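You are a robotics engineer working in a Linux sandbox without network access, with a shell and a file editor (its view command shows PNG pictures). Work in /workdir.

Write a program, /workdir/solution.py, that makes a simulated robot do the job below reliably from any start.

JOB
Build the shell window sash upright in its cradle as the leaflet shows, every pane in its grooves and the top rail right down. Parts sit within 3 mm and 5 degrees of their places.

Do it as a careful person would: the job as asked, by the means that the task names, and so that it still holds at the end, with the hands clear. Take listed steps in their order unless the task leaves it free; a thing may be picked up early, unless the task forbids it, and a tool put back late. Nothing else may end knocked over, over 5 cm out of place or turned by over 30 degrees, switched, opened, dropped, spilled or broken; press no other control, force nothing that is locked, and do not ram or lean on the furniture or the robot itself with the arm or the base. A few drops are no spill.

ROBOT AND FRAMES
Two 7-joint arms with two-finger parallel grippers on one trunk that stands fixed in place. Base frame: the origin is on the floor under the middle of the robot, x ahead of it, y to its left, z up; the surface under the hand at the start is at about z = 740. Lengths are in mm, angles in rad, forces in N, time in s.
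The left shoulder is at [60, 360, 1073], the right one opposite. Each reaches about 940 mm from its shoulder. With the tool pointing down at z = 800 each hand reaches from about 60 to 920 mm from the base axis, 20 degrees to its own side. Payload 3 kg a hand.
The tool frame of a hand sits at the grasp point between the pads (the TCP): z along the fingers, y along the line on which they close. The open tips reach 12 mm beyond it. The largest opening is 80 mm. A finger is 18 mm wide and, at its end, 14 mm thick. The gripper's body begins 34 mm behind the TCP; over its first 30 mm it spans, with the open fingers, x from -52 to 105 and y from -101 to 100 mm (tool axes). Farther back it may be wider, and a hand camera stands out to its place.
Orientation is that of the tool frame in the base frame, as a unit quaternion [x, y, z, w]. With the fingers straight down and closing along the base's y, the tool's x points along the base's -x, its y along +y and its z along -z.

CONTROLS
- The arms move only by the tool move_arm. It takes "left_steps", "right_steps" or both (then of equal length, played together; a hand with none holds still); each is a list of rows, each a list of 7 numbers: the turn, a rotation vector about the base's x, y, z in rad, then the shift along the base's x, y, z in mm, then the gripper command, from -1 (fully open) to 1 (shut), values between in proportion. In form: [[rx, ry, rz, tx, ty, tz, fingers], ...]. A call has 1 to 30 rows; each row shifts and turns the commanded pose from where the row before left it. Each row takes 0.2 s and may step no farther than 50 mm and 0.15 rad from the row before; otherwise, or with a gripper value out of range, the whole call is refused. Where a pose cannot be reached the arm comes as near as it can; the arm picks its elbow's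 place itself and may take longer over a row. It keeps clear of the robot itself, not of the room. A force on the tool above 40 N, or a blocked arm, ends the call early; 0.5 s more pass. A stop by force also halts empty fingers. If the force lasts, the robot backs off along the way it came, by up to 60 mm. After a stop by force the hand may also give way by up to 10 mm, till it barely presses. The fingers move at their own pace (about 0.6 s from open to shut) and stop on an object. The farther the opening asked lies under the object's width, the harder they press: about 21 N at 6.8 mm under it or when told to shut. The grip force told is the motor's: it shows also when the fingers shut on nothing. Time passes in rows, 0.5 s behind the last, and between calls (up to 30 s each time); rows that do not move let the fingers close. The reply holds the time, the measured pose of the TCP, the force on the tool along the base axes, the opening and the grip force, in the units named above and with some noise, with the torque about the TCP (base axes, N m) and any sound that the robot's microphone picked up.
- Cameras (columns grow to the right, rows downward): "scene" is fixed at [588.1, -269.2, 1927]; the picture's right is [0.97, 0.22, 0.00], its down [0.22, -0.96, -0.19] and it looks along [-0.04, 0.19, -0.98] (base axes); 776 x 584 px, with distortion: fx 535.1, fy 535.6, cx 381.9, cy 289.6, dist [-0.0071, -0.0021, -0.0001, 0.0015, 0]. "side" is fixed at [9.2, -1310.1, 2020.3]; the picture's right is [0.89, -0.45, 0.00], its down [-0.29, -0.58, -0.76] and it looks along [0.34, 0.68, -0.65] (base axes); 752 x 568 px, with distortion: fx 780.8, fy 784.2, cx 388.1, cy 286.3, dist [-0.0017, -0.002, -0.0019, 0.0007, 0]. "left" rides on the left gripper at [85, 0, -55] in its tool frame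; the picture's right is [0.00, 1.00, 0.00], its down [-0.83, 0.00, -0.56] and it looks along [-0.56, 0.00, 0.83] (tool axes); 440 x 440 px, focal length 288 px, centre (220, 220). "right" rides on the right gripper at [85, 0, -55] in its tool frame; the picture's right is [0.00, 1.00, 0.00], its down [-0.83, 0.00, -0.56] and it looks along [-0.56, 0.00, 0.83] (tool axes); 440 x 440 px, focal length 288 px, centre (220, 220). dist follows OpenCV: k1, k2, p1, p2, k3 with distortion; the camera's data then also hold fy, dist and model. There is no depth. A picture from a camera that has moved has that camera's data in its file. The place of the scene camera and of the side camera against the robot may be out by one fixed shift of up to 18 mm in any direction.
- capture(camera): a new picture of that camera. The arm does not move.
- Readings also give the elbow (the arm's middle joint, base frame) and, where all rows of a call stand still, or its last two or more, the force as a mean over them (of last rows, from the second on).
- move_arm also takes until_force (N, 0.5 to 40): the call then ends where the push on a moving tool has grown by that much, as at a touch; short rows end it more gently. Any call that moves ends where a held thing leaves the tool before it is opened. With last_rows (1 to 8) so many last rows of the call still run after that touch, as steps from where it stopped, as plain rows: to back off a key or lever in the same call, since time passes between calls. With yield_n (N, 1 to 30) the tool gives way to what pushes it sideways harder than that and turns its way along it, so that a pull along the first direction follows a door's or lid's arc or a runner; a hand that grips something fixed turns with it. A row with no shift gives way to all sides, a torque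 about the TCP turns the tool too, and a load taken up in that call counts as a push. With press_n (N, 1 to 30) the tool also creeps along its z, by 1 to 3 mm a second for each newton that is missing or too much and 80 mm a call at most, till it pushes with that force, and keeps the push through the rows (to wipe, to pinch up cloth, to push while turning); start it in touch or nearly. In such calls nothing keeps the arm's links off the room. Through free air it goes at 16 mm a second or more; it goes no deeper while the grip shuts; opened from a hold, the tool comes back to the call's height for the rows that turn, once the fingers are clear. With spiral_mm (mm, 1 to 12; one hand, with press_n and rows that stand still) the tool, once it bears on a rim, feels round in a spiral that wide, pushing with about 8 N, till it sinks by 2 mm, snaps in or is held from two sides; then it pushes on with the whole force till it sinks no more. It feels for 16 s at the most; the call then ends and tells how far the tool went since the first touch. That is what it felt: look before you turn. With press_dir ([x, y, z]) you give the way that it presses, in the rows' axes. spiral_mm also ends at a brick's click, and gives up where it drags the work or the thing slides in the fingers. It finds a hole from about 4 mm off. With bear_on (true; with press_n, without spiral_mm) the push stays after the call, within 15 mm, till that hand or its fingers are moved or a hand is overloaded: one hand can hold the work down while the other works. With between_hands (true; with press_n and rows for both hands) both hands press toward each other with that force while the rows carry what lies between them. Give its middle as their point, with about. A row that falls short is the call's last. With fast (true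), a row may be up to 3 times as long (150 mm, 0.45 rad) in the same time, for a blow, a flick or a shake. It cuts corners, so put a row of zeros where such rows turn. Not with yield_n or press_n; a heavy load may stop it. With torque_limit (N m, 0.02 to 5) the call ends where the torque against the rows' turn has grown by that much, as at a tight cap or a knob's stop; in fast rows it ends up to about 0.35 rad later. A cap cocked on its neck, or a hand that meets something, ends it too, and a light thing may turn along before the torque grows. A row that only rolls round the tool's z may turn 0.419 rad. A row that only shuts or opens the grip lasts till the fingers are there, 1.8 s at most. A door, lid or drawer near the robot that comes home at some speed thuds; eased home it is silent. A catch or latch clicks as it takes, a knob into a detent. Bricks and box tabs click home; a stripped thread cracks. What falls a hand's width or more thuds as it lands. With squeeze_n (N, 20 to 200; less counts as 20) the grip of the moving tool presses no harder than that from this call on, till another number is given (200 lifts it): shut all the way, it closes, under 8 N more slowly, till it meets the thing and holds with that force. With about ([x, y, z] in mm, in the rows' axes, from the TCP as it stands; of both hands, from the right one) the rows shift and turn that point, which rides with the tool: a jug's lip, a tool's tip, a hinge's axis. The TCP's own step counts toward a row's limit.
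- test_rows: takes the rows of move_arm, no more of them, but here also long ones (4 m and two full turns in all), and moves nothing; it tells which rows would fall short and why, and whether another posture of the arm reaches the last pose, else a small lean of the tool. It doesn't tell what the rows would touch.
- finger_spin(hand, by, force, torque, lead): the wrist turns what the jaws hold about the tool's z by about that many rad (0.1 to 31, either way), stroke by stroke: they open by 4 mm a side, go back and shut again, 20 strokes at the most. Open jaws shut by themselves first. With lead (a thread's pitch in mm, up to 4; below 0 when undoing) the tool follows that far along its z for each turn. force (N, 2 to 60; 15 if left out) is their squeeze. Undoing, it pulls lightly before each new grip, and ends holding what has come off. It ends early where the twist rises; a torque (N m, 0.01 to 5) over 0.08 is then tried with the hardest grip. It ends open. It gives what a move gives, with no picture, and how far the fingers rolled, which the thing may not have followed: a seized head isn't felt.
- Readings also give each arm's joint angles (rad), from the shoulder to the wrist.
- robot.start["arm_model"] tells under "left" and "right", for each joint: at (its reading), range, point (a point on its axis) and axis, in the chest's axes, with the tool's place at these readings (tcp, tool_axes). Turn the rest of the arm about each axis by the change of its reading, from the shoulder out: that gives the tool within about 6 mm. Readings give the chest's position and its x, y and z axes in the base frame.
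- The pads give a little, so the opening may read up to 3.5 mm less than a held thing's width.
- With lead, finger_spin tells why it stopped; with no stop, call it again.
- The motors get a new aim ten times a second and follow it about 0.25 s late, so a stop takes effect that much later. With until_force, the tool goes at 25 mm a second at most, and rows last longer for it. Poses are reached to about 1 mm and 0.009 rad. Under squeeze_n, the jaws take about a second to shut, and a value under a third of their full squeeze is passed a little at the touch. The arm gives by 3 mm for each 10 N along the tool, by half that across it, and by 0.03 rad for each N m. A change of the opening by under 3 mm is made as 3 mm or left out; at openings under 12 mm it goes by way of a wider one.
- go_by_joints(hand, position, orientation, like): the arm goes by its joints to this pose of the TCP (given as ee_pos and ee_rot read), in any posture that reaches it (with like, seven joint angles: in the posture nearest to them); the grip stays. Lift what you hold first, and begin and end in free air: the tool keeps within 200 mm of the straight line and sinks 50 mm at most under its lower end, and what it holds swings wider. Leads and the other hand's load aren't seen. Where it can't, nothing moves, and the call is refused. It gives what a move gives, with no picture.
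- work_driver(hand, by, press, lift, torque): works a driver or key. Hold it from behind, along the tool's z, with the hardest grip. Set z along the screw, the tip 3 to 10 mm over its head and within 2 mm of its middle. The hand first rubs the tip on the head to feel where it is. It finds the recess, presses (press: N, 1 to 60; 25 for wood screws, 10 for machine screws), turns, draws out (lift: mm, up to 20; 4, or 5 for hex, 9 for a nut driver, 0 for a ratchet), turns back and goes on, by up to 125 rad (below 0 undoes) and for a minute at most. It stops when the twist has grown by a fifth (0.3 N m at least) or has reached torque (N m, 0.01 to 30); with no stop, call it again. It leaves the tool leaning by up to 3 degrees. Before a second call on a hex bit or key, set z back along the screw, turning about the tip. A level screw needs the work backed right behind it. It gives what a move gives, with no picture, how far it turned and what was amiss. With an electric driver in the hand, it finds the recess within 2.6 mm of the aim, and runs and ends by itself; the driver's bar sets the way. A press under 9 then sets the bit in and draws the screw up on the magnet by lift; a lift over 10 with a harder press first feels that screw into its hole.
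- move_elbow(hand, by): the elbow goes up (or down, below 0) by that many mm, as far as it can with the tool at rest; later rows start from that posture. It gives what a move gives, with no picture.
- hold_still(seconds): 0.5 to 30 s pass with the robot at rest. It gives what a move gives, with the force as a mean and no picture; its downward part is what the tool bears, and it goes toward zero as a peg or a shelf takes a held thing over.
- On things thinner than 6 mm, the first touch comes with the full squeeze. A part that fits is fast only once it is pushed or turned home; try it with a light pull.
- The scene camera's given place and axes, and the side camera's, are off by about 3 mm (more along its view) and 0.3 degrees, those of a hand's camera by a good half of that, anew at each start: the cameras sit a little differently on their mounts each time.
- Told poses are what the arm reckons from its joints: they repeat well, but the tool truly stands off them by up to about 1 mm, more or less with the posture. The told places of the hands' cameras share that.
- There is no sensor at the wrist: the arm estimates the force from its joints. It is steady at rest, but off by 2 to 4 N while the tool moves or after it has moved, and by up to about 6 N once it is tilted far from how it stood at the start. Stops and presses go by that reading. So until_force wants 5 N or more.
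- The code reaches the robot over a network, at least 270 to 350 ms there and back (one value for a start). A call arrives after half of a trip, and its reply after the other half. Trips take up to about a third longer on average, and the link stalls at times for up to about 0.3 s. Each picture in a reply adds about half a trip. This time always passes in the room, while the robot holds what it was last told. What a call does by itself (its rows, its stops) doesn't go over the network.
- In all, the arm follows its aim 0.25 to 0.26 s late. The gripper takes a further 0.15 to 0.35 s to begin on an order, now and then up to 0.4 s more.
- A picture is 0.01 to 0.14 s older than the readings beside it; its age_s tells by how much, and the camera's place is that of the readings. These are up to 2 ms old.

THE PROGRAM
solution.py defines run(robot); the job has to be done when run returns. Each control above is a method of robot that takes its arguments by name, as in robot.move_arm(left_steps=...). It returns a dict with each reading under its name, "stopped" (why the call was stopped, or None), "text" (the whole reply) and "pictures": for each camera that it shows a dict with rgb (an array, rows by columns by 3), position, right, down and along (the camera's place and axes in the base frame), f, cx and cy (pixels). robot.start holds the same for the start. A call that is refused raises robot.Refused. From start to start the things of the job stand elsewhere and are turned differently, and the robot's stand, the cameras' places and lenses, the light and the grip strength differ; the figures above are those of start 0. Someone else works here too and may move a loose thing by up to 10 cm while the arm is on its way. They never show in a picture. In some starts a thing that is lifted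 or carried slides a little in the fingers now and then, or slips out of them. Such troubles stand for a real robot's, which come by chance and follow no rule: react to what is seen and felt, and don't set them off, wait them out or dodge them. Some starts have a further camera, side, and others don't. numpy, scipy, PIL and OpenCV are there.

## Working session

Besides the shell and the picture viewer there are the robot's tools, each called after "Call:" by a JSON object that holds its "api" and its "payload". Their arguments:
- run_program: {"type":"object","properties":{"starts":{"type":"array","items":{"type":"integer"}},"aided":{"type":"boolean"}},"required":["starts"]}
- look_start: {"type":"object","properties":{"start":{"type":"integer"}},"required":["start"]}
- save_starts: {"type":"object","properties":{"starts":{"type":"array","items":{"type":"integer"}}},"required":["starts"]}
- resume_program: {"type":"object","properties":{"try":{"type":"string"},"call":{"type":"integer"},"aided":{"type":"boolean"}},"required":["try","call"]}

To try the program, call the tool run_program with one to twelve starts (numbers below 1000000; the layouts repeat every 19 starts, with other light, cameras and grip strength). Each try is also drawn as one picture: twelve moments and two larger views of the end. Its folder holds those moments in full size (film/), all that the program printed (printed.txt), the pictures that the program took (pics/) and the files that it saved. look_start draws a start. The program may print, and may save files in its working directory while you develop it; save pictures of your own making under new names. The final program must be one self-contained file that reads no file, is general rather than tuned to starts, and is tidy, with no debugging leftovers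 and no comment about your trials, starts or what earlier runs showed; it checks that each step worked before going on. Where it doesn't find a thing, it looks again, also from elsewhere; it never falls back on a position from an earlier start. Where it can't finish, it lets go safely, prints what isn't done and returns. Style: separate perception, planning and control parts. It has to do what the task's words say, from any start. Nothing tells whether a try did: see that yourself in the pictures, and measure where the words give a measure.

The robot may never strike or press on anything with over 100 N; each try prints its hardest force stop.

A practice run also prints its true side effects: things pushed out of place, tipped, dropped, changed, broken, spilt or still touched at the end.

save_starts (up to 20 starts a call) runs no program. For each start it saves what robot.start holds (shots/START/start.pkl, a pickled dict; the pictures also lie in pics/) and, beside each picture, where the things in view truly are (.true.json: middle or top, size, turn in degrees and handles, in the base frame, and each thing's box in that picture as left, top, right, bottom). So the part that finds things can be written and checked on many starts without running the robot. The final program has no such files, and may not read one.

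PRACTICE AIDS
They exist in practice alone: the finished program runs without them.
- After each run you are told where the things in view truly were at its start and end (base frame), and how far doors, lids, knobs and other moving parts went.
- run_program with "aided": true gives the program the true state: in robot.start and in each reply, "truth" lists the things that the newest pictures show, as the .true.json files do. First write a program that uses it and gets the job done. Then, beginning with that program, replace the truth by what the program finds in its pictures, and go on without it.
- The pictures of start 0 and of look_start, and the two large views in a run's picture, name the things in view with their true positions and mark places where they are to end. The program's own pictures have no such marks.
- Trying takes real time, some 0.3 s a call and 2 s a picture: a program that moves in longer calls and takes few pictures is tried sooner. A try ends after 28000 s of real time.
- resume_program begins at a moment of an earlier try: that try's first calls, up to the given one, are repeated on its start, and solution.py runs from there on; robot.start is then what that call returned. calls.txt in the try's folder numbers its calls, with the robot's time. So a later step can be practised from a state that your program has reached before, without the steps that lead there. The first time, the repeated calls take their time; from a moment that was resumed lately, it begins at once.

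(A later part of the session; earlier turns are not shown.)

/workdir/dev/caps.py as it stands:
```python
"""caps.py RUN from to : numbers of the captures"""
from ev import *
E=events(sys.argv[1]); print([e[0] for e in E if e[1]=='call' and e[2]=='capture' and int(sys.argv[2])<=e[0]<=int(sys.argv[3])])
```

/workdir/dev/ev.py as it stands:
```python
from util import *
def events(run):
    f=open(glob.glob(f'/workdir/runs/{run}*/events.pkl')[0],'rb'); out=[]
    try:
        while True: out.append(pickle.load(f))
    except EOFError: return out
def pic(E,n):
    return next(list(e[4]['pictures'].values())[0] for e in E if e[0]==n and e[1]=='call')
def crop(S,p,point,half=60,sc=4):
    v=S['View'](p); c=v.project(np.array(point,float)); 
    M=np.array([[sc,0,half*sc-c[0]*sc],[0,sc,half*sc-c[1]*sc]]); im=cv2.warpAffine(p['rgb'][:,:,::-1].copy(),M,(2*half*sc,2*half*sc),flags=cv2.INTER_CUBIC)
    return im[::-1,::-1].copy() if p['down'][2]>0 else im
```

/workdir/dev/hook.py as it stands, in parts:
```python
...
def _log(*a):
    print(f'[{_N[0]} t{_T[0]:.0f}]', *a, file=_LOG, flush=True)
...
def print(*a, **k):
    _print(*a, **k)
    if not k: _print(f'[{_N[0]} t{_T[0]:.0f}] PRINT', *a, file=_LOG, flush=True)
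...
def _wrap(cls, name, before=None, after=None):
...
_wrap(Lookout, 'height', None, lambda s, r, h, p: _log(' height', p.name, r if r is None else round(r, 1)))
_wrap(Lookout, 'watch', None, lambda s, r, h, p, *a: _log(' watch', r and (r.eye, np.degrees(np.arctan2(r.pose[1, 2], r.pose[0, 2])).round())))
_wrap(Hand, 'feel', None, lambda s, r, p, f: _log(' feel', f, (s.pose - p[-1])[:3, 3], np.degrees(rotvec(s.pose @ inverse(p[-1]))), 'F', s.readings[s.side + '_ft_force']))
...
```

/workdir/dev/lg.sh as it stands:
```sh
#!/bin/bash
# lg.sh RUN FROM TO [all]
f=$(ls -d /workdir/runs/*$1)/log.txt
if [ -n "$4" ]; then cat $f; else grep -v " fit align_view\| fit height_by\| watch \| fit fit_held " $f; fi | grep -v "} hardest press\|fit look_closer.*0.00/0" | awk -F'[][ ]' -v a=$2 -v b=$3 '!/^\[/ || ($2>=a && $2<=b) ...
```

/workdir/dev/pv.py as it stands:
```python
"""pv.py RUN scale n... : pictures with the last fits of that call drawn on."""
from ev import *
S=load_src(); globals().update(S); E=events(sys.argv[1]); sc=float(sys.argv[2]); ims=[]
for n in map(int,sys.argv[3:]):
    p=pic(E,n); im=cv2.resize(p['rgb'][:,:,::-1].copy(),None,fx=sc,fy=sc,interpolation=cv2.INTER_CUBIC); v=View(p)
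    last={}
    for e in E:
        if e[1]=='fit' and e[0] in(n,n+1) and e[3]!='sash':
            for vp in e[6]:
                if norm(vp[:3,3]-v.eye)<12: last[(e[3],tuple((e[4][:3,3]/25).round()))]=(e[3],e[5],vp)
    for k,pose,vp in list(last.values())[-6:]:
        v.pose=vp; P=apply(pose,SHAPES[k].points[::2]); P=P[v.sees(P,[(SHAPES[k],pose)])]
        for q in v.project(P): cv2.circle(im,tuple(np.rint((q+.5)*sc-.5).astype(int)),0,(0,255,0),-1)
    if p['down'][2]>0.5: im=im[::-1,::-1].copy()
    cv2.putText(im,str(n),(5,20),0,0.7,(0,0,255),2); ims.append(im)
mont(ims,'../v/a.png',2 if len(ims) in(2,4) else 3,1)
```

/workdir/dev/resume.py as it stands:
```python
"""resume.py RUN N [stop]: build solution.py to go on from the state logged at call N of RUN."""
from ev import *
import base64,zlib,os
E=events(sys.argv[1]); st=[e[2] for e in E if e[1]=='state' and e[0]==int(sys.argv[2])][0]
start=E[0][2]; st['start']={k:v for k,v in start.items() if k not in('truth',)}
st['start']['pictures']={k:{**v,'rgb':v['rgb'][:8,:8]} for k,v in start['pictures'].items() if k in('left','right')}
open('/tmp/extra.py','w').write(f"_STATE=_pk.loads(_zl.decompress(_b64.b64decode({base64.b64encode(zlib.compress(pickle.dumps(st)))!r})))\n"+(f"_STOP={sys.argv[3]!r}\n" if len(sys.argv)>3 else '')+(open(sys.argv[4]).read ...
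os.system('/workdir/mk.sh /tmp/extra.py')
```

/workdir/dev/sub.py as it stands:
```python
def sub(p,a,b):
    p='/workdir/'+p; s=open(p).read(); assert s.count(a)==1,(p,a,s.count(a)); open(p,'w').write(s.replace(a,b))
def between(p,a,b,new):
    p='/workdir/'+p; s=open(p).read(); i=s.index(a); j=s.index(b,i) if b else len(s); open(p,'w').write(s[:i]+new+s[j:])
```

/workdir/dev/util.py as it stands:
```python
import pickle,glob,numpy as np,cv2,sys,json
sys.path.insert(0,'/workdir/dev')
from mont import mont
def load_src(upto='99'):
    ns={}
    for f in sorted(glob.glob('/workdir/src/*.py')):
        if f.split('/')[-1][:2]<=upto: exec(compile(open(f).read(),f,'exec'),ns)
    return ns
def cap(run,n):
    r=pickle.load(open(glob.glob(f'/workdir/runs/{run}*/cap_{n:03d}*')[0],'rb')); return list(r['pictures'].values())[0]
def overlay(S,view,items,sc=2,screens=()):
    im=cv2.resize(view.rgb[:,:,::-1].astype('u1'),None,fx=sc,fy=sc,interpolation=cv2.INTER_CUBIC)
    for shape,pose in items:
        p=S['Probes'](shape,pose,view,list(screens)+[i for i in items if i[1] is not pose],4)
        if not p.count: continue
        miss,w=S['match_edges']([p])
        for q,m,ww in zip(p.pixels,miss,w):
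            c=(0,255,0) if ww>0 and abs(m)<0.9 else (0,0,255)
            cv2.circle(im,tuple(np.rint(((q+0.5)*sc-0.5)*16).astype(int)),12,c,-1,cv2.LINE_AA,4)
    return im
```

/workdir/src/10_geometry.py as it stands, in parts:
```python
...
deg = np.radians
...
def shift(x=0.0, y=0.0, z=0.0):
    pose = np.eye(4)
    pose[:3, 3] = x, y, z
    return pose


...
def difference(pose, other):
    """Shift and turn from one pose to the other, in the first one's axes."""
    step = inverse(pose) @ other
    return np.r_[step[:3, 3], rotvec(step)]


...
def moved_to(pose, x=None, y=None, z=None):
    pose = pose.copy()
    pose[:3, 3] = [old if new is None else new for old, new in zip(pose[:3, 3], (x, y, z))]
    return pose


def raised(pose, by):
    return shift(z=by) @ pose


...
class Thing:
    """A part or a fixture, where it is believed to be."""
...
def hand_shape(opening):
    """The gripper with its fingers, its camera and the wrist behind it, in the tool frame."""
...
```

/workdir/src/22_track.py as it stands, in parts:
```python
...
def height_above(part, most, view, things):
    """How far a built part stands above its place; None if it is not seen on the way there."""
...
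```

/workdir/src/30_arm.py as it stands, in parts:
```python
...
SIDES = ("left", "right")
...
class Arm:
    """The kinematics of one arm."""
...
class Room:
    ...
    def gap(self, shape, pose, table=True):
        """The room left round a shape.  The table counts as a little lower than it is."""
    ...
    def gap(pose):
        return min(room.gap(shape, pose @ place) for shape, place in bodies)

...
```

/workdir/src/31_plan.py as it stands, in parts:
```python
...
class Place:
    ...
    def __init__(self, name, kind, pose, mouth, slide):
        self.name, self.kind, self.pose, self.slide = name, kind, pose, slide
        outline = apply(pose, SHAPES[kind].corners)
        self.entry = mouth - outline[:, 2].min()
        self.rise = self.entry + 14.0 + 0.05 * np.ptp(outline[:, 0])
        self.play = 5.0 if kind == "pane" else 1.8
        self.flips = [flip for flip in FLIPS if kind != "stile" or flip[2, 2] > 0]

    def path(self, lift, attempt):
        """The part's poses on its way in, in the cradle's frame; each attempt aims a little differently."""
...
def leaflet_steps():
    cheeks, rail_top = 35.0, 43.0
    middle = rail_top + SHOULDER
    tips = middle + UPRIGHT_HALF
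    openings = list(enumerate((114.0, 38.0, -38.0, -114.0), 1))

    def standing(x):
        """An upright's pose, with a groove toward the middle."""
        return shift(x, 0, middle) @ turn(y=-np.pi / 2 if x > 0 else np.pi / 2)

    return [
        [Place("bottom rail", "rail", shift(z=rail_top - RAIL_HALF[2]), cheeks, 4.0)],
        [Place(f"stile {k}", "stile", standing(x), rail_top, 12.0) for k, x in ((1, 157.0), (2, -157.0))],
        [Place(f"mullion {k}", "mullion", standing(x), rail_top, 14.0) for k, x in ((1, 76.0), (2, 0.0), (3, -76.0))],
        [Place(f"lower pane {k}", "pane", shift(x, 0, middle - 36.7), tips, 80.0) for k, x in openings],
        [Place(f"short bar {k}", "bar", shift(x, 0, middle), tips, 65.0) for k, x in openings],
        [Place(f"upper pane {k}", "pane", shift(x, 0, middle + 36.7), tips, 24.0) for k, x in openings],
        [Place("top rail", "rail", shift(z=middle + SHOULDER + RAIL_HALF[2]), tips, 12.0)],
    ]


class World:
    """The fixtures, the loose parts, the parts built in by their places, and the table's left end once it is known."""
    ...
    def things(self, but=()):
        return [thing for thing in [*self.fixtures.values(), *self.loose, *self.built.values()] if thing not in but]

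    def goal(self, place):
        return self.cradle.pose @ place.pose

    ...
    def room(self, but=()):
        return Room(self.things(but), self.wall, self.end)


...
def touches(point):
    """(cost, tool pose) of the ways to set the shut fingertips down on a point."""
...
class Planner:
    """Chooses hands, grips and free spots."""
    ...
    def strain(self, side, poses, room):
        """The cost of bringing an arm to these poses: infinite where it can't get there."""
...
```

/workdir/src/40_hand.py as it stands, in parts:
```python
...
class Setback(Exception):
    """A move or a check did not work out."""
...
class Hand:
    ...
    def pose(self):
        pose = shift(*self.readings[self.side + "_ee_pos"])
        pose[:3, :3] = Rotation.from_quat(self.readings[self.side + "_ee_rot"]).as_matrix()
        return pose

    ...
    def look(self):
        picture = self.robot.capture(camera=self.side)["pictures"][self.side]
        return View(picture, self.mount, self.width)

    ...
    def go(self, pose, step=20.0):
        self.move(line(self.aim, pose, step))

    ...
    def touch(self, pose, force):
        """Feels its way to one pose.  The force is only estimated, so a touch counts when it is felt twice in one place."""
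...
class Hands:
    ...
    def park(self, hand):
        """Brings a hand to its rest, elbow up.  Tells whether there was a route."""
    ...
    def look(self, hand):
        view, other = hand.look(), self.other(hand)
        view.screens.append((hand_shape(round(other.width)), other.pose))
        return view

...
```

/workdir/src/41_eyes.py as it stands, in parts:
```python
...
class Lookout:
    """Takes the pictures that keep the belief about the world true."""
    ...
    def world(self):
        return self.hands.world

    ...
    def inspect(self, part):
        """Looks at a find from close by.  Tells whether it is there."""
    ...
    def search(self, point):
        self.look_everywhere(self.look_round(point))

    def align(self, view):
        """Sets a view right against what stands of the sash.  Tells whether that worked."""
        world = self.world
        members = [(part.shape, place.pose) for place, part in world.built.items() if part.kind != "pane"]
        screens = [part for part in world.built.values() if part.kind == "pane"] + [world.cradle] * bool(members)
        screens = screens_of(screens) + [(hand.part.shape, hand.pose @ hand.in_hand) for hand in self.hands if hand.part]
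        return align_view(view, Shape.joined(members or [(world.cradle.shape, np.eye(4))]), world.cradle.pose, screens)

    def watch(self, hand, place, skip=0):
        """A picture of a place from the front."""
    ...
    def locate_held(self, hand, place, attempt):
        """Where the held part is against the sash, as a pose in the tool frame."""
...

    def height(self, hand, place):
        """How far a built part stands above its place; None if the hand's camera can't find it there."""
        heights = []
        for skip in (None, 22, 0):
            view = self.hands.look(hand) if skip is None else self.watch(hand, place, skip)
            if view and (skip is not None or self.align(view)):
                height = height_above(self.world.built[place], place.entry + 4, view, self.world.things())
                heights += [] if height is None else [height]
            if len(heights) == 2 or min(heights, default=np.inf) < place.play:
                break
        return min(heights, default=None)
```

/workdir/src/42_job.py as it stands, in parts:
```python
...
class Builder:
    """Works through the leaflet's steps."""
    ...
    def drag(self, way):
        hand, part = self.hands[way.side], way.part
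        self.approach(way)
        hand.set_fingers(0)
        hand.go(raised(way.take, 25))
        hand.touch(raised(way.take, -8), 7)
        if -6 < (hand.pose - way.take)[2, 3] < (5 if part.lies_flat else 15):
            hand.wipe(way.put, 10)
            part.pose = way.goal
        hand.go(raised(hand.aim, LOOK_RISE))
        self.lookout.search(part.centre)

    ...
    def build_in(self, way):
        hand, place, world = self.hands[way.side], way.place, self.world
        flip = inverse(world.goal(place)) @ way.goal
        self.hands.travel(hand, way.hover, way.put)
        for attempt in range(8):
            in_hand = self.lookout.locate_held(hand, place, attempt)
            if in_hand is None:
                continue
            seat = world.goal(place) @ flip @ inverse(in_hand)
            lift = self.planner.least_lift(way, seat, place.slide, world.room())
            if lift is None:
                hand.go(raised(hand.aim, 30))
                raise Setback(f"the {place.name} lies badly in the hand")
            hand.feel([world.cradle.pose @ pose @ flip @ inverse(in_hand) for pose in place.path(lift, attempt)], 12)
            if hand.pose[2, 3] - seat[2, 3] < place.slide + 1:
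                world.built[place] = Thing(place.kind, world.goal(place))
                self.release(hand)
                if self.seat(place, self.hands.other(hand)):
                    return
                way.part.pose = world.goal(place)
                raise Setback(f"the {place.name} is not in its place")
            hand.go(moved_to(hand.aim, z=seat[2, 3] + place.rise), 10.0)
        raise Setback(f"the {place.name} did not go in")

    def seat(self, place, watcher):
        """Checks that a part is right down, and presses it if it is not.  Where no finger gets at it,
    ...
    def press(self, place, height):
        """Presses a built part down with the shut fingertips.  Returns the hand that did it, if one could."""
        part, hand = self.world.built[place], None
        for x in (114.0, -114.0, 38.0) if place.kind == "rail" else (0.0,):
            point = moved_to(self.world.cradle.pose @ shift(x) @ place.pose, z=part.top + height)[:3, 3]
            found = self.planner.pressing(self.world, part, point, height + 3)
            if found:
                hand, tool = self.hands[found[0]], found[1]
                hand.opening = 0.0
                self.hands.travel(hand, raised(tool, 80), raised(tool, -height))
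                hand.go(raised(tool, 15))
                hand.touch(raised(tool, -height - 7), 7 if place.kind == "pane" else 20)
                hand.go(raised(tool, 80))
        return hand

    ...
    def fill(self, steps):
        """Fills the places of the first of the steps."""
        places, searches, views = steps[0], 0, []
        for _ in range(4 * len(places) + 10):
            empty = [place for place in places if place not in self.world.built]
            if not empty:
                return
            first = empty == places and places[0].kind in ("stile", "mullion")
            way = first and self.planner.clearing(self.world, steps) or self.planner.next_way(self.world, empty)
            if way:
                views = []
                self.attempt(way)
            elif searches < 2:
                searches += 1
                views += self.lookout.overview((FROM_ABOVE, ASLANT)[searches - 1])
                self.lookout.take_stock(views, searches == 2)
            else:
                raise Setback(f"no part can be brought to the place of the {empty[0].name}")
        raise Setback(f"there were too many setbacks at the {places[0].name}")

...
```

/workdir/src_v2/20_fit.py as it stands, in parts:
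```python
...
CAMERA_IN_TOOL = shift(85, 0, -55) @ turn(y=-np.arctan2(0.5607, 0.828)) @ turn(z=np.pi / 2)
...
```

```bash
cd /workdir/dev; cat > p7.py <<'E'
from ev import *
import time
S=load_src('31'); globals().update(S)
np.set_printoptions(precision=0,suppress=True,linewidth=200)
for r in sys.argv[1:]:
    E=events(r); start=E[0][2]; st=[e[2] for e in E if e[1]=='state' and len(e[2]['built'])==13][0]
    pl=Planner({s:Arm(start,s) for s in SIDES}); steps=leaflet_steps(); P={p.name:p for s in steps for p in s}
    w=World({k:Thing(k,p) for k,p in st['fixtures'].items()},[Thing(*x) for x in st['loose']])
    for n in [p.name for s in steps[:5] for p in s]: w.built[P[n]]=Thing(P[n].kind,w.goal(P[n]))
    for k in (1,3):
      for off in (0,-6):
        pc=P[f'short bar {k}']; part=w.built[pc]; room=w.room([part]); best={}
        for c,tool in touches(part.centre+(off,0,7+12)):
            poses=[raised(tool,by) for by in np.arange(-15,90,10)]
            g=min(room.gap(hand_shape(0),p) for p in poses)
            if g>1:
                s=min(pl.strain(side,poses[::3],room) for side in SIDES)
                best[(round(np.degrees(np.arccos(-tool[2,2]))),round(np.degrees(np.arctan2(tool[1,2],tool[0,2]))),round(tool[2,0],1))]=(round(g,1),round(s,1))
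        print(r,k,off,sorted(best.items(),key=lambda kv:kv[1][1])[:6],flush=True)
E
OMP_NUM_THREADS=1 python p7.py 017_start2 011_start52 | sed 's/np.float64//g'
```

```text
017_start2 1 0 [((63, -166, (-0.9)), ((1.6), 0.0)), ((64, -170, (-0.9)), ((2.1), (0.0))), ((62, 0, (0.9)), ((3.0), 0.0)), ((63, -166, (0.9)), ((1.6), 0.0)), ((63, 14, (0.9)), ((1.6), 0.0)), ((63, -14, (0.9)), ((1.7), 0.0))]
017_start2 1 -6 [((45, 0, (0.7)), ((3.0), 0.0)), ((49, -15, (0.7)), ((1.9), 0.0)), ((62, 0, (0.9)), ((5.5), 0.0)), ((63, 14, (0.9)), ((1.9), 0.0)), ((63, -14, (0.9)), ((1.8), 0.0)), ((64, 10, (0.9)), ((2.1), 0.0))]
017_start2 3 0 [((62, 0, (0.9)), ((3.6), 0.0)), ((63, 14, (0.9)), ((1.8), 0.0)), ((63, -14, (0.9)), ((1.8), 0.0)), ((64, 10, (0.9)), ((2.1), 0.0)), ((64, -10, (0.9)), ((2.2), 0.0)), ((63, 166, (-0.9)), ((1.8), (1.9)))]
017_start2 3 -6 [((45, 0, (0.7)), ((3.0), 0.0)), ((49, 15, (0.7)), ((1.9), 0.0)), ((49, -15, (0.7)), ((1.9), 0.0)), ((62, 0, (0.9)), ((7.5), 0.0)), ((63, 14, (0.9)), ((1.9), 0.0)), ((63, -14, (0.9)), ((1.8), 0.0))]
011_start52 1 0 [((62, 0, (0.9)), ((3.0), 0.0)), ((63, 14, (0.9)), ((1.7), 0.0)), ((63, -14, (0.9)), ((1.8), 0.0)), ((64, -10, (0.9)), ((2.1), 0.0)), ((62, 0, (-0.9)), ((3.0), inf)), ((62, 180, (-0.9)), ((3.0), inf))]
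011_start52 1 -6 [((45, 0, (0.7)), ((3.0), 0.0)), ((49, -15, (0.7)), ((1.9), 0.0)), ((62, 0, (0.9)), ((5.5), 0.0)), ((63, 14, (0.9)), ((1.9), 0.0)), ((63, -14, (0.9)), ((1.8), 0.0)), ((64, 10, (0.9)), ((2.1), 0.0))]
011_start52 3 0 [((62, 0, (0.9)), ((3.5), 0.0)), ((63, 14, (0.9)), ((1.8), 0.0)), ((63, -14, (0.9)), ((1.8), 0.0)), ((64, 10, (0.9)), ((2.1), 0.0)), ((64, -10, (0.9)), ((2.1), 0.0)), ((64, 10, (-0.9)), ((2.1), (1.9)))]
011_start52 3 -6 [((45, 0, (0.7)), ((3.0), 0.0)), ((49, 15, (0.7)), ((2.0), 0.0)), ((49, -15, (0.7)), ((1.9), 0.0)), ((62, 0, (0.9)), ((7.4), 0.0)), ((63, 14, (0.9)), ((1.9), 0.0)), ((63, -14, (0.9)), ((1.8), 0.0))]
```

```bash
cd /workdir/dev; cat > e.py <<'E'
from sub import *
sub('src/31_plan.py','''self.play = 5.0 if kind == "pane" else 1.8''','''self.play = {"pane": 5.0, "bar": 2.5}.get(kind, 1.8)''')
sub('src/31_plan.py','''shift(x, 0, middle), tips, 65.0)''','''shift(x, 0, middle), tips, 61.0)''')
sub('src/41_eyes.py','''    def height(self, hand, place):''','''    def cocked(self, hand, place):
        """Whether a bar has caught with one end and turned in the fingers, so that it would jam if it were let go."""
        in_hand = self.locate_held(hand, place, 0) if place.kind == "bar" else None
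        return in_hand is not None and abs((hand.pose @ in_hand)[2, 0]) > np.sin(deg(6))

    def height(self, hand, place):''')
sub('src/42_job.py','''            if hand.pose[2, 3] - seat[2, 3] < place.slide + 1:
''','''            if hand.pose[2, 3] - seat[2, 3] < place.slide + 1 and not self.lookout.cocked(hand, place):
''')
sub('src/42_job.py','''        for x in (114.0, -114.0, 38.0) if place.kind == "rail" else (0.0,):
            point = moved_to(self.world.cradle.pose @ shift(x) @ place.pose, z=part.top + height)[:3, 3]
''','''        for along, forward in {"rail": [(114, 0), (-114, 0), (38, 0)], "bar": [(0, 6)]}.get(place.kind, [(0, 0)]):
            point = moved_to(self.world.cradle.pose @ shift(along, forward) @ place.pose, z=part.top + height)[:3, 3]
''')
sub('src/42_job.py','''        hand.touch(raised(way.take, -8), 7)
        if -6 < (hand.pose - way.take)[2, 3] < (5 if part.lies_flat else 15):
''','''        hand.touch(raised(way.take, -3), 7)
        if (hand.pose - way.take)[2, 3] < (5 if part.lies_flat else 15):
''')
sub('src/42_job.py','''        raise Setback(f"the {place.name} did not go in")
''','''        self.misses[place] += 1
        raise Setback(f"the {place.name} did not go in")
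''')
sub('src/42_job.py','''            if not empty:
                return
''','''            if not empty:
                return
            if any(self.misses[place] > 3 for place in empty):
                break
''')
sub('src/42_job.py','''at the {places[0].name}")''','''at the {empty[0].name}")''')
E
python e.py; cat >> hook.py <<'E'
E
python - <<'E'
s=open('/workdir/dev/hook.py').read()
s=s.replace("_wrap(Lookout, 'watch'","_wrap(Lookout, 'cocked', None, lambda s, r, h, p: p.kind == 'bar' and _log(' cocked', r, round(np.degrees(np.arcsin((h.pose @ h.in_hand)[2, 0])), 1)))\n_wrap(Lookout, 'watch'")
open('/workdir/dev/hook.py','w').write(s)
E
cat > /tmp/t1.py <<'E'
def _b(self):
    P={p.name:p for step in self.steps for p in step}
    for n in ('short bar 3','short bar 1'):
        self.hands.park(self.hands['left'])
        _log('SEAT',n,self.seat(P[n],self.hands['right']))
    self.hands.park(self.hands['left']); self.lookout.watch(self.hands['right'],P['short bar 2'])
Builder.build=_b
E
python resume.py 017_start2 365 zzz /tmp/t1.py; grep -n "^365\|^ *365" ../runs/017_start2/calls.txt | head -2
```

```text
2334 solution.py
365:365 941.3 s capture
```

Call:
{"api": "resume_program", "payload": {"try": "017_start2", "call": 365, "aided": true}}

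```text
start 2: the program ran to its end; ended at 1004 s after 20 calls; force stops 0; side effects: none; picture: runs/018_start2/film.png
truly, at the start (base frame, mm): sash rail middle [489.0, 33.0, 754.0], turned -102.0 degrees; sash rail middle [657.0, -97.0, 754.0], turned -91.0 degrees; sash stile middle [826.0, -423.0, 753.0], turned 80.0 degrees; sash mullion middle [526.0, -318.0, 748.0], turned -20.0 degrees; sash mullion middle [583.0, -447.0, 748.0], turned -139.0 degrees; sash mullion middle [749.0, -194.0, 748.0], turned -63.0 degrees; sash stile middle [495.0, -216.0, 753.0], turned 176.0 degrees; shell pane middle [574.0, 356.0, 779.0], turned -69.0 degrees; shell pane middle [606.0, 274.0, 779.0], turned -69.0 degrees; shell pane middle [626.0, 376.0, 779.0], turned -69.0 degrees; shell pane middle [658.0, 294.0, 779.0], turned -69.0 degrees; shell pane middle [678.0, 397.0, 779.0], turned -69.0 degrees; shell pane middle [710.0, 314.0, 779.0], turned -69.0 degrees; shell pane middle [731.0, 417.0, 779.0], turned -69.0 degrees; shell pane middle [762.0, 335.0, 779.0], turned -69.0 degrees; short bar middle [376.0, 239.0, 747.0], turned 170.0 degrees
truly, at the end (base frame, mm): sash rail middle [583.0, -1.0, 769.0], turned -90.0 degrees; sash rail middle [338.0, -37.0, 754.0], turned -90.0 degrees; sash stile middle [583.0, 159.0, 850.0], turned -90.0 degrees; sash mullion middle [584.0, -1.0, 850.0], turned -2.0 degrees; sash mullion middle [582.0, 75.0, 850.0], turned 55.0 degrees; sash mullion middle [585.0, -79.0, 850.0], turned -58.0 degrees; sash stile middle [583.0, -159.0, 850.0], turned -90.0 degrees; shell pane middle [583.0, 113.0, 812.0], turned -90.0 degrees; shell pane middle [583.0, 37.0, 812.0], turned -89.0 degrees;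 shell pane middle [782.0, -171.0, 741.0], turned 61.0 degrees; shell pane middle [584.0, -38.0, 812.0], turned -90.0 degrees; shell pane middle [583.0, -116.0, 813.0], turned -91.0 degrees; shell pane middle [709.0, 314.0, 779.0], turned -69.0 degrees; shell pane middle [729.0, 416.0, 779.0], turned -69.0 degrees; shell pane middle [761.0, 334.0, 779.0], turned -69.0 degrees; short bar middle [578.0, 115.0, 856.0], turned 82.0 degrees
Not done: short bar 4, upper pane 1, upper pane 2, upper pane 3, upper pane 4, top rail
```

```bash
cd /workdir/dev; W=170 ./lg.sh 018_start2 0 999; c=$(python caps.py 018_start2 0 999); echo $c; python pv.py 018_start2 1.2 $(echo $c | tr -d '[],' | awk '{print $1,$3,$(NF-1),$NF}')
```

```text
[365 t0]  fit camera_mount sash v1 0.00/0.00/0.00/0 [0. 0. 0.] [0. 0. 0.] 
[365 t0]  fit camera_mount sash v1 0.00/0.00/0.00/0 [0. 0. 0.] [0. 0. 0.] 
[369 t949]  height short bar 3 14.0
[369 t949] PRESS short bar 3 14.0
[373 t965]  feel 20 [-0.6  1.8  4.9] [ 0.2 -0.5  0.3] F [-0.8, -1.0, 12.9]
[374 t966]  feel 20 [-0.6  1.7  4.7] [ 0.2 -0.5  0.3] F [-0.8, -0.8, 13.3]
[378 t974]  height short bar 3 1.3
[378 t974] SEAT short bar 3 True
[380 t980]  height short bar 1 -0.1
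[380 t980] SEAT short bar 1 True
[385 t1004] PRINT Not done: short bar 4, upper pane 1, upper pane 2, upper pane 3, upper pane 4, top rail
[385 t1004] end wall 1372
[367, 369, 376, 378, 380, 383]
```

View /workdir/v/a.png

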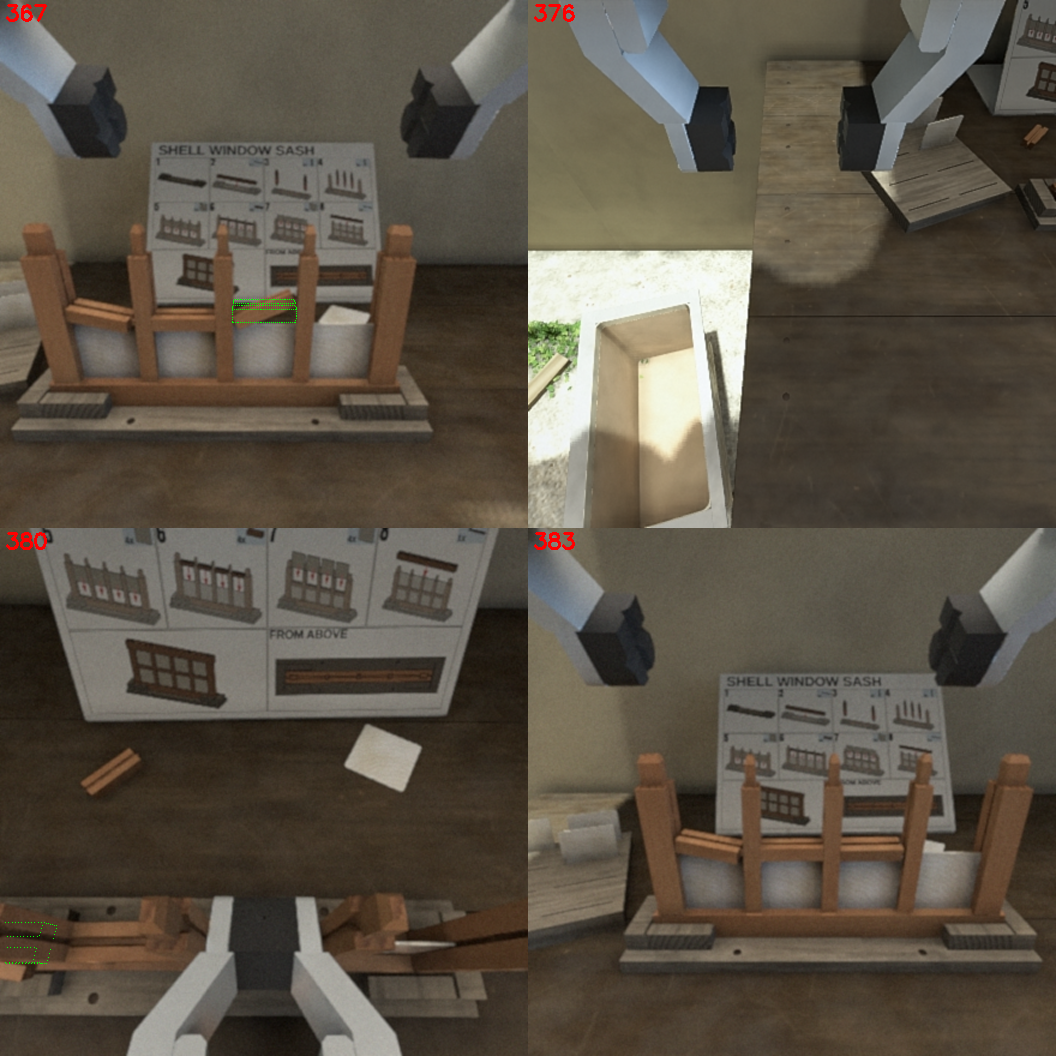

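```bash
cd /workdir/dev; cat > e.py <<'E'
from sub import *
sub('src/41_eyes.py','''            if view and (skip is not None or self.align(view)):
''','''            if view and (skip is not None or view.pose[0, 2] > 0.4 > -0.6 * view.pose[2, 2] and self.align(view)):
''')
between('src/41_eyes.py','''        heights = []
        for skip in (None, 22, 0):''','''            if len(heights) == 2''','''        heights, from_the_front = [], (hand.pose @ CAMERA_IN_TOOL)[2, 2] > -0.65 and not hand.parked
        for skip in (None, 22, 0) if from_the_front else (0, 22):
            view = self.hands.look(hand) if skip is None else self.watch(hand, place, skip)
            if view and (skip is not None or self.align(view)):
                height = height_above(self.world.built[place], place.entry + 4, view, self.world.things())
                heights += [] if height is None else [height]
''')
E
python e.py; python - <<'E'
import numpy as np,sys
sys.path.insert(0,'/workdir/dev')
from util import *
S=load_src('31'); print((S['tool_pose']((0,0,0))@S['CAMERA_IN_TOOL'])[:3,2])
E
cat > /tmp/t1.py <<'E'
def _b(self):
    P={p.name:p for step in self.steps for p in step}
    for n in ('short bar 1',):
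        self.hands.park(self.hands['left'])
        _log('SEAT',n,self.seat(P[n],self.hands['right']))
    self.hands.park(self.hands['left']); self.lookout.watch(self.hands['right'],P['short bar 2'])
Builder.build=_b
E
python resume.py 017_start2 365 zzz /tmp/t1.py
```

```text
[ 0.56070883  0.         -0.82801305]
2334 solution.py
```

Call:
{"api": "resume_program", "payload": {"try": "017_start2", "call": 365, "aided": true}}

```text
start 2: the program ran to its end; ended at 1009 s after 26 calls; force stops 0; side effects: none; picture: runs/019_start2/film.png
truly, at the start (base frame, mm): sash rail middle [489.0, 33.0, 754.0], turned -102.0 degrees; sash rail middle [657.0, -97.0, 754.0], turned -91.0 degrees; sash stile middle [826.0, -423.0, 753.0], turned 80.0 degrees; sash mullion middle [526.0, -318.0, 748.0], turned -20.0 degrees; sash mullion middle [583.0, -447.0, 748.0], turned -139.0 degrees; sash mullion middle [749.0, -194.0, 748.0], turned -63.0 degrees; sash stile middle [495.0, -216.0, 753.0], turned 176.0 degrees; shell pane middle [574.0, 356.0, 779.0], turned -69.0 degrees; shell pane middle [606.0, 274.0, 779.0], turned -69.0 degrees; shell pane middle [626.0, 376.0, 779.0], turned -69.0 degrees; shell pane middle [658.0, 294.0, 779.0], turned -69.0 degrees; shell pane middle [678.0, 397.0, 779.0], turned -69.0 degrees; shell pane middle [710.0, 314.0, 779.0], turned -69.0 degrees; shell pane middle [731.0, 417.0, 779.0], turned -69.0 degrees; shell pane middle [762.0, 335.0, 779.0], turned -69.0 degrees; short bar middle [376.0, 239.0, 747.0], turned 170.0 degrees
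truly, at the end (base frame, mm): sash rail middle [583.0, -1.0, 769.0], turned -90.0 degrees; sash rail middle [338.0, -37.0, 754.0], turned -90.0 degrees; sash stile middle [583.0, 159.0, 850.0], turned -93.0 degrees; sash mullion middle [584.0, -2.0, 850.0], turned -70.0 degrees; sash mullion middle [585.0, 73.0, 850.0], turned 125.0 degrees; sash mullion middle [583.0, -79.0, 850.0], turned -88.0 degrees; sash stile middle [583.0, -159.0, 850.0], turned -90.0 degrees; shell pane middle [584.0, 113.0, 812.0], turned -89.0 degrees; shell pane middle [583.0, 36.0, 813.0], turned -90.0 degrees; shell pane middle [782.0, -171.0, 741.0], turned 61.0 degrees; shell pane middle [582.0, -40.0, 813.0], turned -90.0 degrees; shell pane middle [583.0, -116.0, 813.0], turned -90.0 degrees; shell pane middle [709.0, 314.0, 779.0], turned -69.0 degrees; shell pane middle [729.0, 416.0, 779.0], turned -69.0 degrees; shell pane middle [761.0, 334.0, 779.0], turned -69.0 degrees; short bar middle [578.0, 114.0, 849.0], turned 87.0 degrees
Not done: short bar 4, upper pane 1, upper pane 2, upper pane 3, upper pane 4, top rail
```

```bash
cd /workdir/dev; cat > e.py <<'E'
from sub import *
sub('src/41_eyes.py',''' > -0.65 and not hand.parked
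''',''' > -0.65
''')
E
python e.py
cat > /tmp/t2.py <<'E'
_ck=Lookout.cocked; _CK=[0]
def _cocked(self,hand,place):
    r=_ck(self,hand,place); _CK[0]+=1
    return r or (place.kind=='bar' and _CK[0]%12!=0)
Lookout.cocked=_cocked
E
python resume.py 011_start52 297 "upper pane 1" /tmp/t2.py
```

```text
2332 solution.py
```

Call:
{"api": "resume_program", "payload": {"try": "011_start52", "call": 297, "aided": true}}

```text
start 52: the program ran to its end; ended at 1338 s after 260 calls; force stops 0; side effects: none; picture: runs/020_start52/film.png
truly, at the start (base frame, mm): sash rail middle [557.0, -63.0, 754.0], turned -95.0 degrees; sash rail middle [738.0, -83.0, 754.0], turned -91.0 degrees; sash stile middle [725.0, -436.0, 753.0], turned 87.0 degrees; sash mullion middle [867.0, -369.0, 748.0], turned 80.0 degrees; sash mullion middle [360.0, -237.0, 748.0], turned -90.0 degrees; sash mullion middle [800.0, -343.0, 748.0], turned -85.0 degrees; sash stile middle [534.0, -499.0, 753.0], turned 119.0 degrees; shell pane middle [556.0, 395.0, 779.0], turned -116.0 degrees; shell pane middle [517.0, 316.0, 779.0], turned -116.0 degrees; shell pane middle [607.0, 370.0, 779.0], turned -116.0 degrees; shell pane middle [567.0, 291.0, 779.0], turned -116.0 degrees; shell pane middle [657.0, 345.0, 779.0], turned -116.0 degrees; shell pane middle [618.0, 266.0, 779.0], turned -116.0 degrees; shell pane middle [707.0, 320.0, 779.0], turned -116.0 degrees; shell pane middle [668.0, 242.0, 779.0], turned -116.0 degrees; short bar middle [866.0, 264.0, 747.0], turned -140.0 degrees
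truly, at the end (base frame, mm): sash rail middle [423.0, -49.0, 754.0], turned -90.0 degrees; sash rail middle [633.0, -50.0, 769.0], turned -90.0 degrees; sash stile middle [633.0, -207.0, 849.0], turned -87.0 degrees; sash mullion middle [633.0, -126.0, 849.0], turned -94.0 degrees; sash mullion middle [633.0, 26.0, 849.0], turned -133.0 degrees; sash mullion middle [633.0, -50.0, 849.0], turned -91.0 degrees; sash stile middle [633.0, 107.0, 849.0], turned 83.0 degrees; shell pane middle [634.0, -11.0, 812.0], turned 90.0 degrees; shell pane middle [634.0, 65.0, 812.0], turned 90.0 degrees; shell pane middle [633.0, -164.0, 812.0], turned -90.0 degrees; shell pane middle [633.0, -87.0, 812.0], turned 90.0 degrees; shell pane middle [657.0, 345.0, 779.0], turned -116.0 degrees; shell pane middle [618.0, 266.0, 779.0], turned -116.0 degrees; shell pane middle [707.0, 320.0, 779.0], turned -116.0 degrees; shell pane middle [668.0, 241.0, 779.0], turned -116.0 degrees; short bar middle [633.0, -164.0, 849.0], turned -90.0 degrees
the short bar 3 did not go in
the short bar 4 did not go in
```

```bash
cd /workdir/dev; cat > q8.py <<'E'
import re,sys,glob
for f in sorted(glob.glob(f'/workdir/runs/{sys.argv[1]}*/log.txt')):
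    out=[];cur=None;row=None
    for l in open(f):
        if '== ' in l:
            m=re.search(r'== short bar (\d) (\w)',l); cur=m and m.group(1)+m.group(2)
            if cur: out.append('|'+cur+':')
        m=re.search(r'stopped in row (\d+)',l)
        if m: row=m.group(1)
        m=re.search(r'feel 12 \[(.*?)\]',l)
        if cur and m:
            v=[float(x) for x in m.group(1).split()]; out.append(f'{v[2]:.0f}(r{row})' if v[2]>3 else 'ok'); row=None
        m=re.search(r'cocked (\w+) (\S+)',l)
        if m: out[-1]+=f'[{m.group(2)}{"!" if m.group(1)=="True" else ""}]'
    print(f.split('/')[3],*out)
E
python q8.py 020
```

```text
020_start52 |3r: ok[0.0] ok[-0.1] ok[-0.6] ok[-0.7] ok[-0.7] ok[-0.6] ok[-0.8] ok[-0.6] |3l: ok[0.9] ok[0.6] ok[0.2] ok[0.1] |4l: ok[-0.5] 17(r23) ok[-0.8] ok[-1.3] 13(r25)[-0.3] ok[-0.1] ok[-0.2!] ok[0.4!] |4r: 10(r24) ok[-0.4] ok[-0.2] ok[-1.0] ok[0.1] ok[0.3]
```

```bash
cd /workdir/dev; grep -B12 "cocked True" ../runs/020_start52/log.txt | grep -v align | cut -c1-130 | tail -24; grep -B4 "cocked False" ../runs/020_start52/log.txt | grep "v2" | awk '{print $7}' | tr '\n' ' '; grep "cocked True" ../runs/020_start52/log.txt
```

```text
[485 t1184]  fit fit_held bar v2 0.63/0.86/0.44/46 [ 0.3 -0.2  0.3] [-0.3  0.   0. ]  truth-fit [-0.8  2.3 -0. ]
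[485 t1184]  fit fit_held bar v1 0.73/0.86/0.52/30 [ 0.  -0.6  0.1] [-1.5  0.   0. ]  truth-fit [-0.6  2.7  0.2]
[485 t1184]  fit fit_held bar v2 0.67/0.86/0.47/43 [ 0.2  0.1 -0.1] [-0.  0. -0.]  truth-fit [-0.8  2.6  0.2]
[485 t1184]  fit fit_held bar v2 0.49/0.86/0.35/41 [-0.1  0.  -1. ] [ 0.4 -0.  -0. ]  truth-fit [-0.5  2.9  1. ]
[485 t1184]  fit fit_held bar v2 0.61/0.75/0.37/64 [ 0.3 -0.5  1. ] [-0.7  0.   0. ]  truth-fit [-0.8  1.6 -0.5]
[485 t1184]  fit fit_held bar v2 0.57/0.86/0.45/21 [-0.2  0.1 -3.2] [ 0.4 -0.   0. ]  truth-fit [-0.3  3.8  2.7]
[485 t1184]  fit fit_held bar v2 0.45/0.75/0.27/78 [ 0.7 -0.1  1.2] [-2.1  0.   0. ]  truth-fit [-1.2  0.1 -0.6]
[485 t1184]  fit fit_held bar v2 0.53/0.83/0.37/32 [ 0.1 -1.  -1.9] [ 0. -0. -0.]  truth-fit [-0.6  5.9  0.7]
[485 t1184]  fit fit_held bar v2 0.39/0.62/0.21/84 [1.4 0.8 0.4] [-2.6  0.1 -0. ]  truth-fit [-2.  -1.9  0.3]
[485 t1184]  cocked True -0.2
--
[493 t1202]  fit fit_held bar v2 0.70/0.36/0.42/67 [0.2 0.  0.4] [-0.1  0.   0. ]  truth-fit [-0.9 -9.3 -1.6]
[493 t1202]  fit fit_held bar v2 0.74/0.75/0.42/62 [0.2 0.5 0.2] [ 0.1 -0.  -0. ]  truth-fit [-0.8  6.1  0.4]
[493 t1202]  fit fit_held bar v2 0.79/0.57/0.42/67 [ 0.2 -0.7  0.2] [-0.1  0.   0. ]  truth-fit [ -0.9 -16.5  -2.5]
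[493 t1202]  fit fit_held bar v2 0.67/0.86/0.39/57 [-0.1 -0.   0.4] [0.2 0.  0. ]  truth-fit [-0.5 14.6  1.2]
[493 t1202]  fit fit_held bar v2 0.64/0.86/0.46/22 [-0.3 -1.9 -2.1] [ 0.2 -0.  -0. ]  truth-fit [0.2 3.2 1.7]
[493 t1202]  fit fit_held bar v2 0.65/0.75/0.35/68 [ 1.  -0.2  0.8] [-2.  0. -0.]  truth-fit [-1.1 -2.3 -0. ]
[493 t1202]  fit fit_held bar v2 0.63/0.70/0.41/41 [0.2 0.1 0.5] [-0.3 -0.  -0. ]  truth-fit [-0.3  2.2 -1.5]
[493 t1202]  fit fit_held bar v2 0.41/0.38/0.25/49 [ 0.  -0.4  0.2] [ 0.1  0.  -0. ]  truth-fit [-0.4 -4.8  1.3]
[493 t1202]  fit fit_held bar v2 0.52/0.78/0.34/42 [ 0.  -0.8  0.4] [-0.  0.  0.]  truth-fit [-0.3 10.4 -4.9]
[493 t1202]  fit fit_held bar v2 0.43/0.79/0.20/86 [ 0.   6.9 -3. ] [-0.1  0.   0. ]  truth-fit [ -0.4 -19.6   7.5]
[493 t1202]  fit fit_held bar v2 0.43/0.44/0.27/47 [ 0.   1.5 -0.9] [0.1 0.  0. ]  truth-fit [-0.3 15.6 -6.6]
[493 t1202]  fit fit_held bar v2 0.37/0.44/0.18/82 [2.2 2.5 0.4] [-3.7  0.1 -0.1]  truth-fit [-2.3 -6.1  0.4]
[493 t1202]  cocked True 0.4
0.85/0.82/0.56/54 0.84/0.75/0.64/43 0.80/0.82/0.63/45 0.65/0.18/0.51/43 0.80/0.60/0.62/40 0.84/0.67/0.67/38 0.76/0.80/0.48/50 0.76/0.92/0.56/54 0.90/0.93/0.71/42 0.83/0.87/0.59/54 0.82/0.88/0.57/57 0.91/0.89/0.67/43 0.82/0.64/0.65/51 0.89/0.43/0.67/65 0.65/0.65/0.49/46 0.76/0.60/0.56/71 0.83/0.79/0.66/42 0.94/0.75/0.78/31 0.84/0.92/0.63/57 0.86/0.92/0.64/57 0.91/0.86/0.63/44 0.86/0.93/0.60/44 0.83/0.94/0.56/48 0.83/0.88/0.56/46 0.73/0.30/0.51/48 0.82/0.50/0.62/40 0.55/0.72/0.32/103 0.82/0.64/0.57/45 0.52/0.57/0.28/119 0.72/0.80/0.50/46 0.93/0.86/0.61/54 0.84/0.83/0.57/25 0.34/0.55/0.16/120 0.77/0.67/0.52/30 0.81/0.83/0.57/31 0.55/0.44/0.30/130 0.45/0.75/0.27/110 0.55/0.60/0.28/137 0.57/0.67/0.39/82 0.87/0.80/0.64/15 0.95/0.90/0.71/20 0.48/0.71/0.29/71 0.47/0.76/0.33/55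 0.52/0.79/0.31/69 0.43/0.59/0.29/47 0.88/0.87/0.59/41 0.91/0.79/0.73/34 1.00/0.90/0.82/29 0.74/0.79/0.63/39 0.96/0.80/0.80/23 [485 t1184]  cocked True -0.2
[493 t1202]  cocked True 0.4
```

```bash
cd /workdir/dev; cat > e.py <<'E'
from sub import *
between('src/41_eyes.py','    def cocked(','    def height(','')
sub('src/42_job.py',' and not self.lookout.cocked(hand, place)','')
s=open('/workdir/dev/hook.py').read()
open('/workdir/dev/hook.py','w').write(''.join(l for l in s.splitlines(True) if "'cocked'" not in l))
E
python e.py
cat > /tmp/t3.py <<'E'
_bb=Builder.build
def _b(self):
    p=[t for t in self.world.loose if t.kind=='pane'][-1]; g=p.pose.copy()
    r=self.lookout.inspect(p); d=difference(g,p.pose); _log('INSPECT',r,p.centre,d[:3],np.degrees(d[3:]))
    _bb(self)
Builder.build=_b
E
python resume.py 017_start7 250 "short bar" /tmp/t3.py
```

```text
2327 solution.py
```

Call:
{"api": "resume_program", "payload": {"try": "017_start7", "call": 250, "aided": true}}

```text
start 7: the program ran to its end; ended at 711 s after 19 calls; force stops 0; side effects: none; picture: runs/021_start7/film.png
truly, at the start (base frame, mm): sash rail middle [568.0, -96.0, 754.0], turned -87.0 degrees; sash rail middle [706.0, -90.0, 754.0], turned -87.0 degrees; sash stile middle [523.0, -434.0, 753.0], turned 103.0 degrees; sash mullion middle [709.0, -442.0, 748.0], turned -89.0 degrees; sash mullion middle [382.0, -314.0, 748.0], turned 90.0 degrees; sash mullion middle [818.0, -442.0, 748.0], turned -50.0 degrees; sash stile middle [607.0, -404.0, 753.0], turned 97.0 degrees; shell pane middle [558.0, 353.0, 779.0], turned -120.0 degrees; shell pane middle [515.0, 277.0, 779.0], turned -120.0 degrees; shell pane middle [607.0, 326.0, 779.0], turned -120.0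 degrees; shell pane middle [563.0, 249.0, 779.0], turned -120.0 degrees; shell pane middle [655.0, 298.0, 779.0], turned -120.0 degrees; shell pane middle [612.0, 221.0, 779.0], turned -120.0 degrees; shell pane middle [704.0, 270.0, 779.0], turned -120.0 degrees; shell pane middle [660.0, 194.0, 779.0], turned -120.0 degrees; short bar middle [858.0, 157.0, 747.0], turned -78.0 degrees
truly, at the end (base frame, mm): sash rail middle [633.0, -100.0, 769.0], turned -90.0 degrees; sash rail middle [471.0, -134.0, 754.0], turned -91.0 degrees; sash stile middle [633.0, 57.0, 849.0], turned -92.0 degrees; sash mullion middle [633.0, -24.0, 849.0], turned -127.0 degrees; sash mullion middle [633.0, -100.0, 849.0], turned 151.0 degrees; sash mullion middle [633.0, -176.0, 849.0], turned -12.0 degrees; sash stile middle [633.0, -257.0, 849.0], turned -82.0 degrees; shell pane middle [633.0, -62.0, 812.0], turned 90.0 degrees; shell pane middle [633.0, 14.0, 812.0], turned 90.0 degrees; shell pane middle [633.0, -214.0, 812.0], turned -91.0 degrees; shell pane middle [633.0, -138.0, 812.0], turned 90.0 degrees; shell pane middle [657.0, 297.0, 779.0], turned -120.0 degrees; shell pane middle [612.0, 218.0, 788.0], turned -121.0 degrees; shell pane middle [705.0, 269.0, 779.0], turned -120.0 degrees; shell pane middle [662.0, 193.0, 779.0], turned -120.0 degrees; short bar middle [858.0, 157.0, 747.0], turned -78.0 degrees
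```

```bash
cd /workdir/dev; W=170 ./lg.sh 021_start7 0 999 | head -40; c=$(python caps.py 021_start7 0 999); echo $c; python pv.py 021_start7 1.4 $(echo $c | tr -d '[],' | awk '{print $1,$2}')
```

```text
[250 t0]  fit camera_mount sash v1 0.00/0.00/0.00/0 [0. 0. 0.] [0. 0. 0.] 
[250 t0]  fit camera_mount sash v1 0.00/0.00/0.00/0 [0. 0. 0.] [0. 0. 0.] 
[252 t674]  fit fit_in_slot pane v1 0.42/0.68/0.16/91 [-2.  -3.5 -3.2] [ 2.6 -1.5 -0. ]  truth-fit [-0.7  1.7 -1.3]
[252 t674]  fit fit_in_slot pane v1 0.47/0.65/0.17/97 [0.5 0.8 1.9] [-0.7  0.4  0. ]  truth-fit [-3.2 -2.5 -5.3]
[252 t674]  fit fit_in_slot pane v1 0.45/0.55/0.20/100 [2.1 3.6 5.1] [-3.4  2.   0. ]  truth-fit [-4.7 -5.3 -6.6]
[252 t674]  fit fit_in_slot pane v1 0.45/0.54/0.21/98 [-2.1 -4.1  8.2] [-4.2  2.4  0. ]  truth-fit [-0.5  2.4 -7.1]
[252 t674]  fit fit_in_slot pane v1 0.39/0.60/0.16/75 [0.5 0.8 5.4] [-4.8  2.8  0. ]  truth-fit [-3.2 -2.5 -0.7]
[252 t674]  fit fit_in_slot pane v1 0.48/0.57/0.30/77 [-2.6 -4.8  7.8] [-10.4   5.9   0. ]  truth-fit [-0.1  3.1  1.2]
[252 t674]  fit fit_in_slot pane v1 0.88/0.94/0.70/83 [-1.1 -2.1  3.3] [-9.4  5.2  0. ]  truth-fit [-1.5  0.4  1.5]
[252 t674]  fit fit_in_slot pane v1 0.81/0.90/0.64/85 [-0.7 -1.3 -0.6] [-2.5  1.3  0. ]  truth-fit [-1.9 -0.4  1.8]
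[252 t674]  fit fit_in_slot pane v1 0.76/0.90/0.59/90 [-1.5 -2.5 -2.6] [ 1.5 -0.9  0. ]  truth-fit [-1.2  0.8  1. ]
[252 t674]  fit fit_in_slot pane v1 0.75/0.91/0.58/85 [-1.4 -2.4 -3.9] [ 7.9 -4.4 -0. ]  truth-fit [-1.3  0.6  0.4]
[252 t674]  fit fit_in_slot pane v1 0.58/0.86/0.43/84 [-1.2 -2.1 -3.2] [12.4 -7.  -0.1]  truth-fit [-1.5  0.4 -1.3]
[252 t674] INSPECT True [611.5 218.6 786.5] [-2.4 -0.1  7.5] [-0.1 18.7  0. ]
[252 t674] == lower pane 4 left from [610.2 324.2 779. ] tilt 10 cost 22.9 lift 74.0 open 26 cpu 2 wall 714
[255 t684]  fit find_again sash v1 0.79/0.97/0.58/628 [-8.8  1.6  0.1] [-0.3  0.  -0. ] 
[255 t684]  fit find_again sash v1 0.79/0.96/0.58/630 [-2.7 -1.7  0.2] [-0.4 -0.1  0. ] 
[255 t684]  fit find_again sash v1 0.79/0.97/0.59/626 [ 3.4 -5.3  0.1] [-0.3  0.1 -0. ] 
[257 t688]  feel 9 [0.4 0.2 0.2] [-0.2 -0.  -0. ] F [-1.4, 2.2, 0.6]
[258 t689]  fingers 1.4 38.2
[266 t707]  feel 12 [ 0.2  0.2 -0.3] [0.  0.3 0. ] F [-0.1, 0.6, 2.8]
[269 t710]  height lower pane 4 0.0
[269 t710] == short bar 1 left from [ 386.5 -134.8  747. ] tilt 0 cost 13.3 lift 53.0 open 46 cpu 4 wall 775
[269 t710] end wall 775
[252, 255, 261, 262, 264, 265, 269]
```

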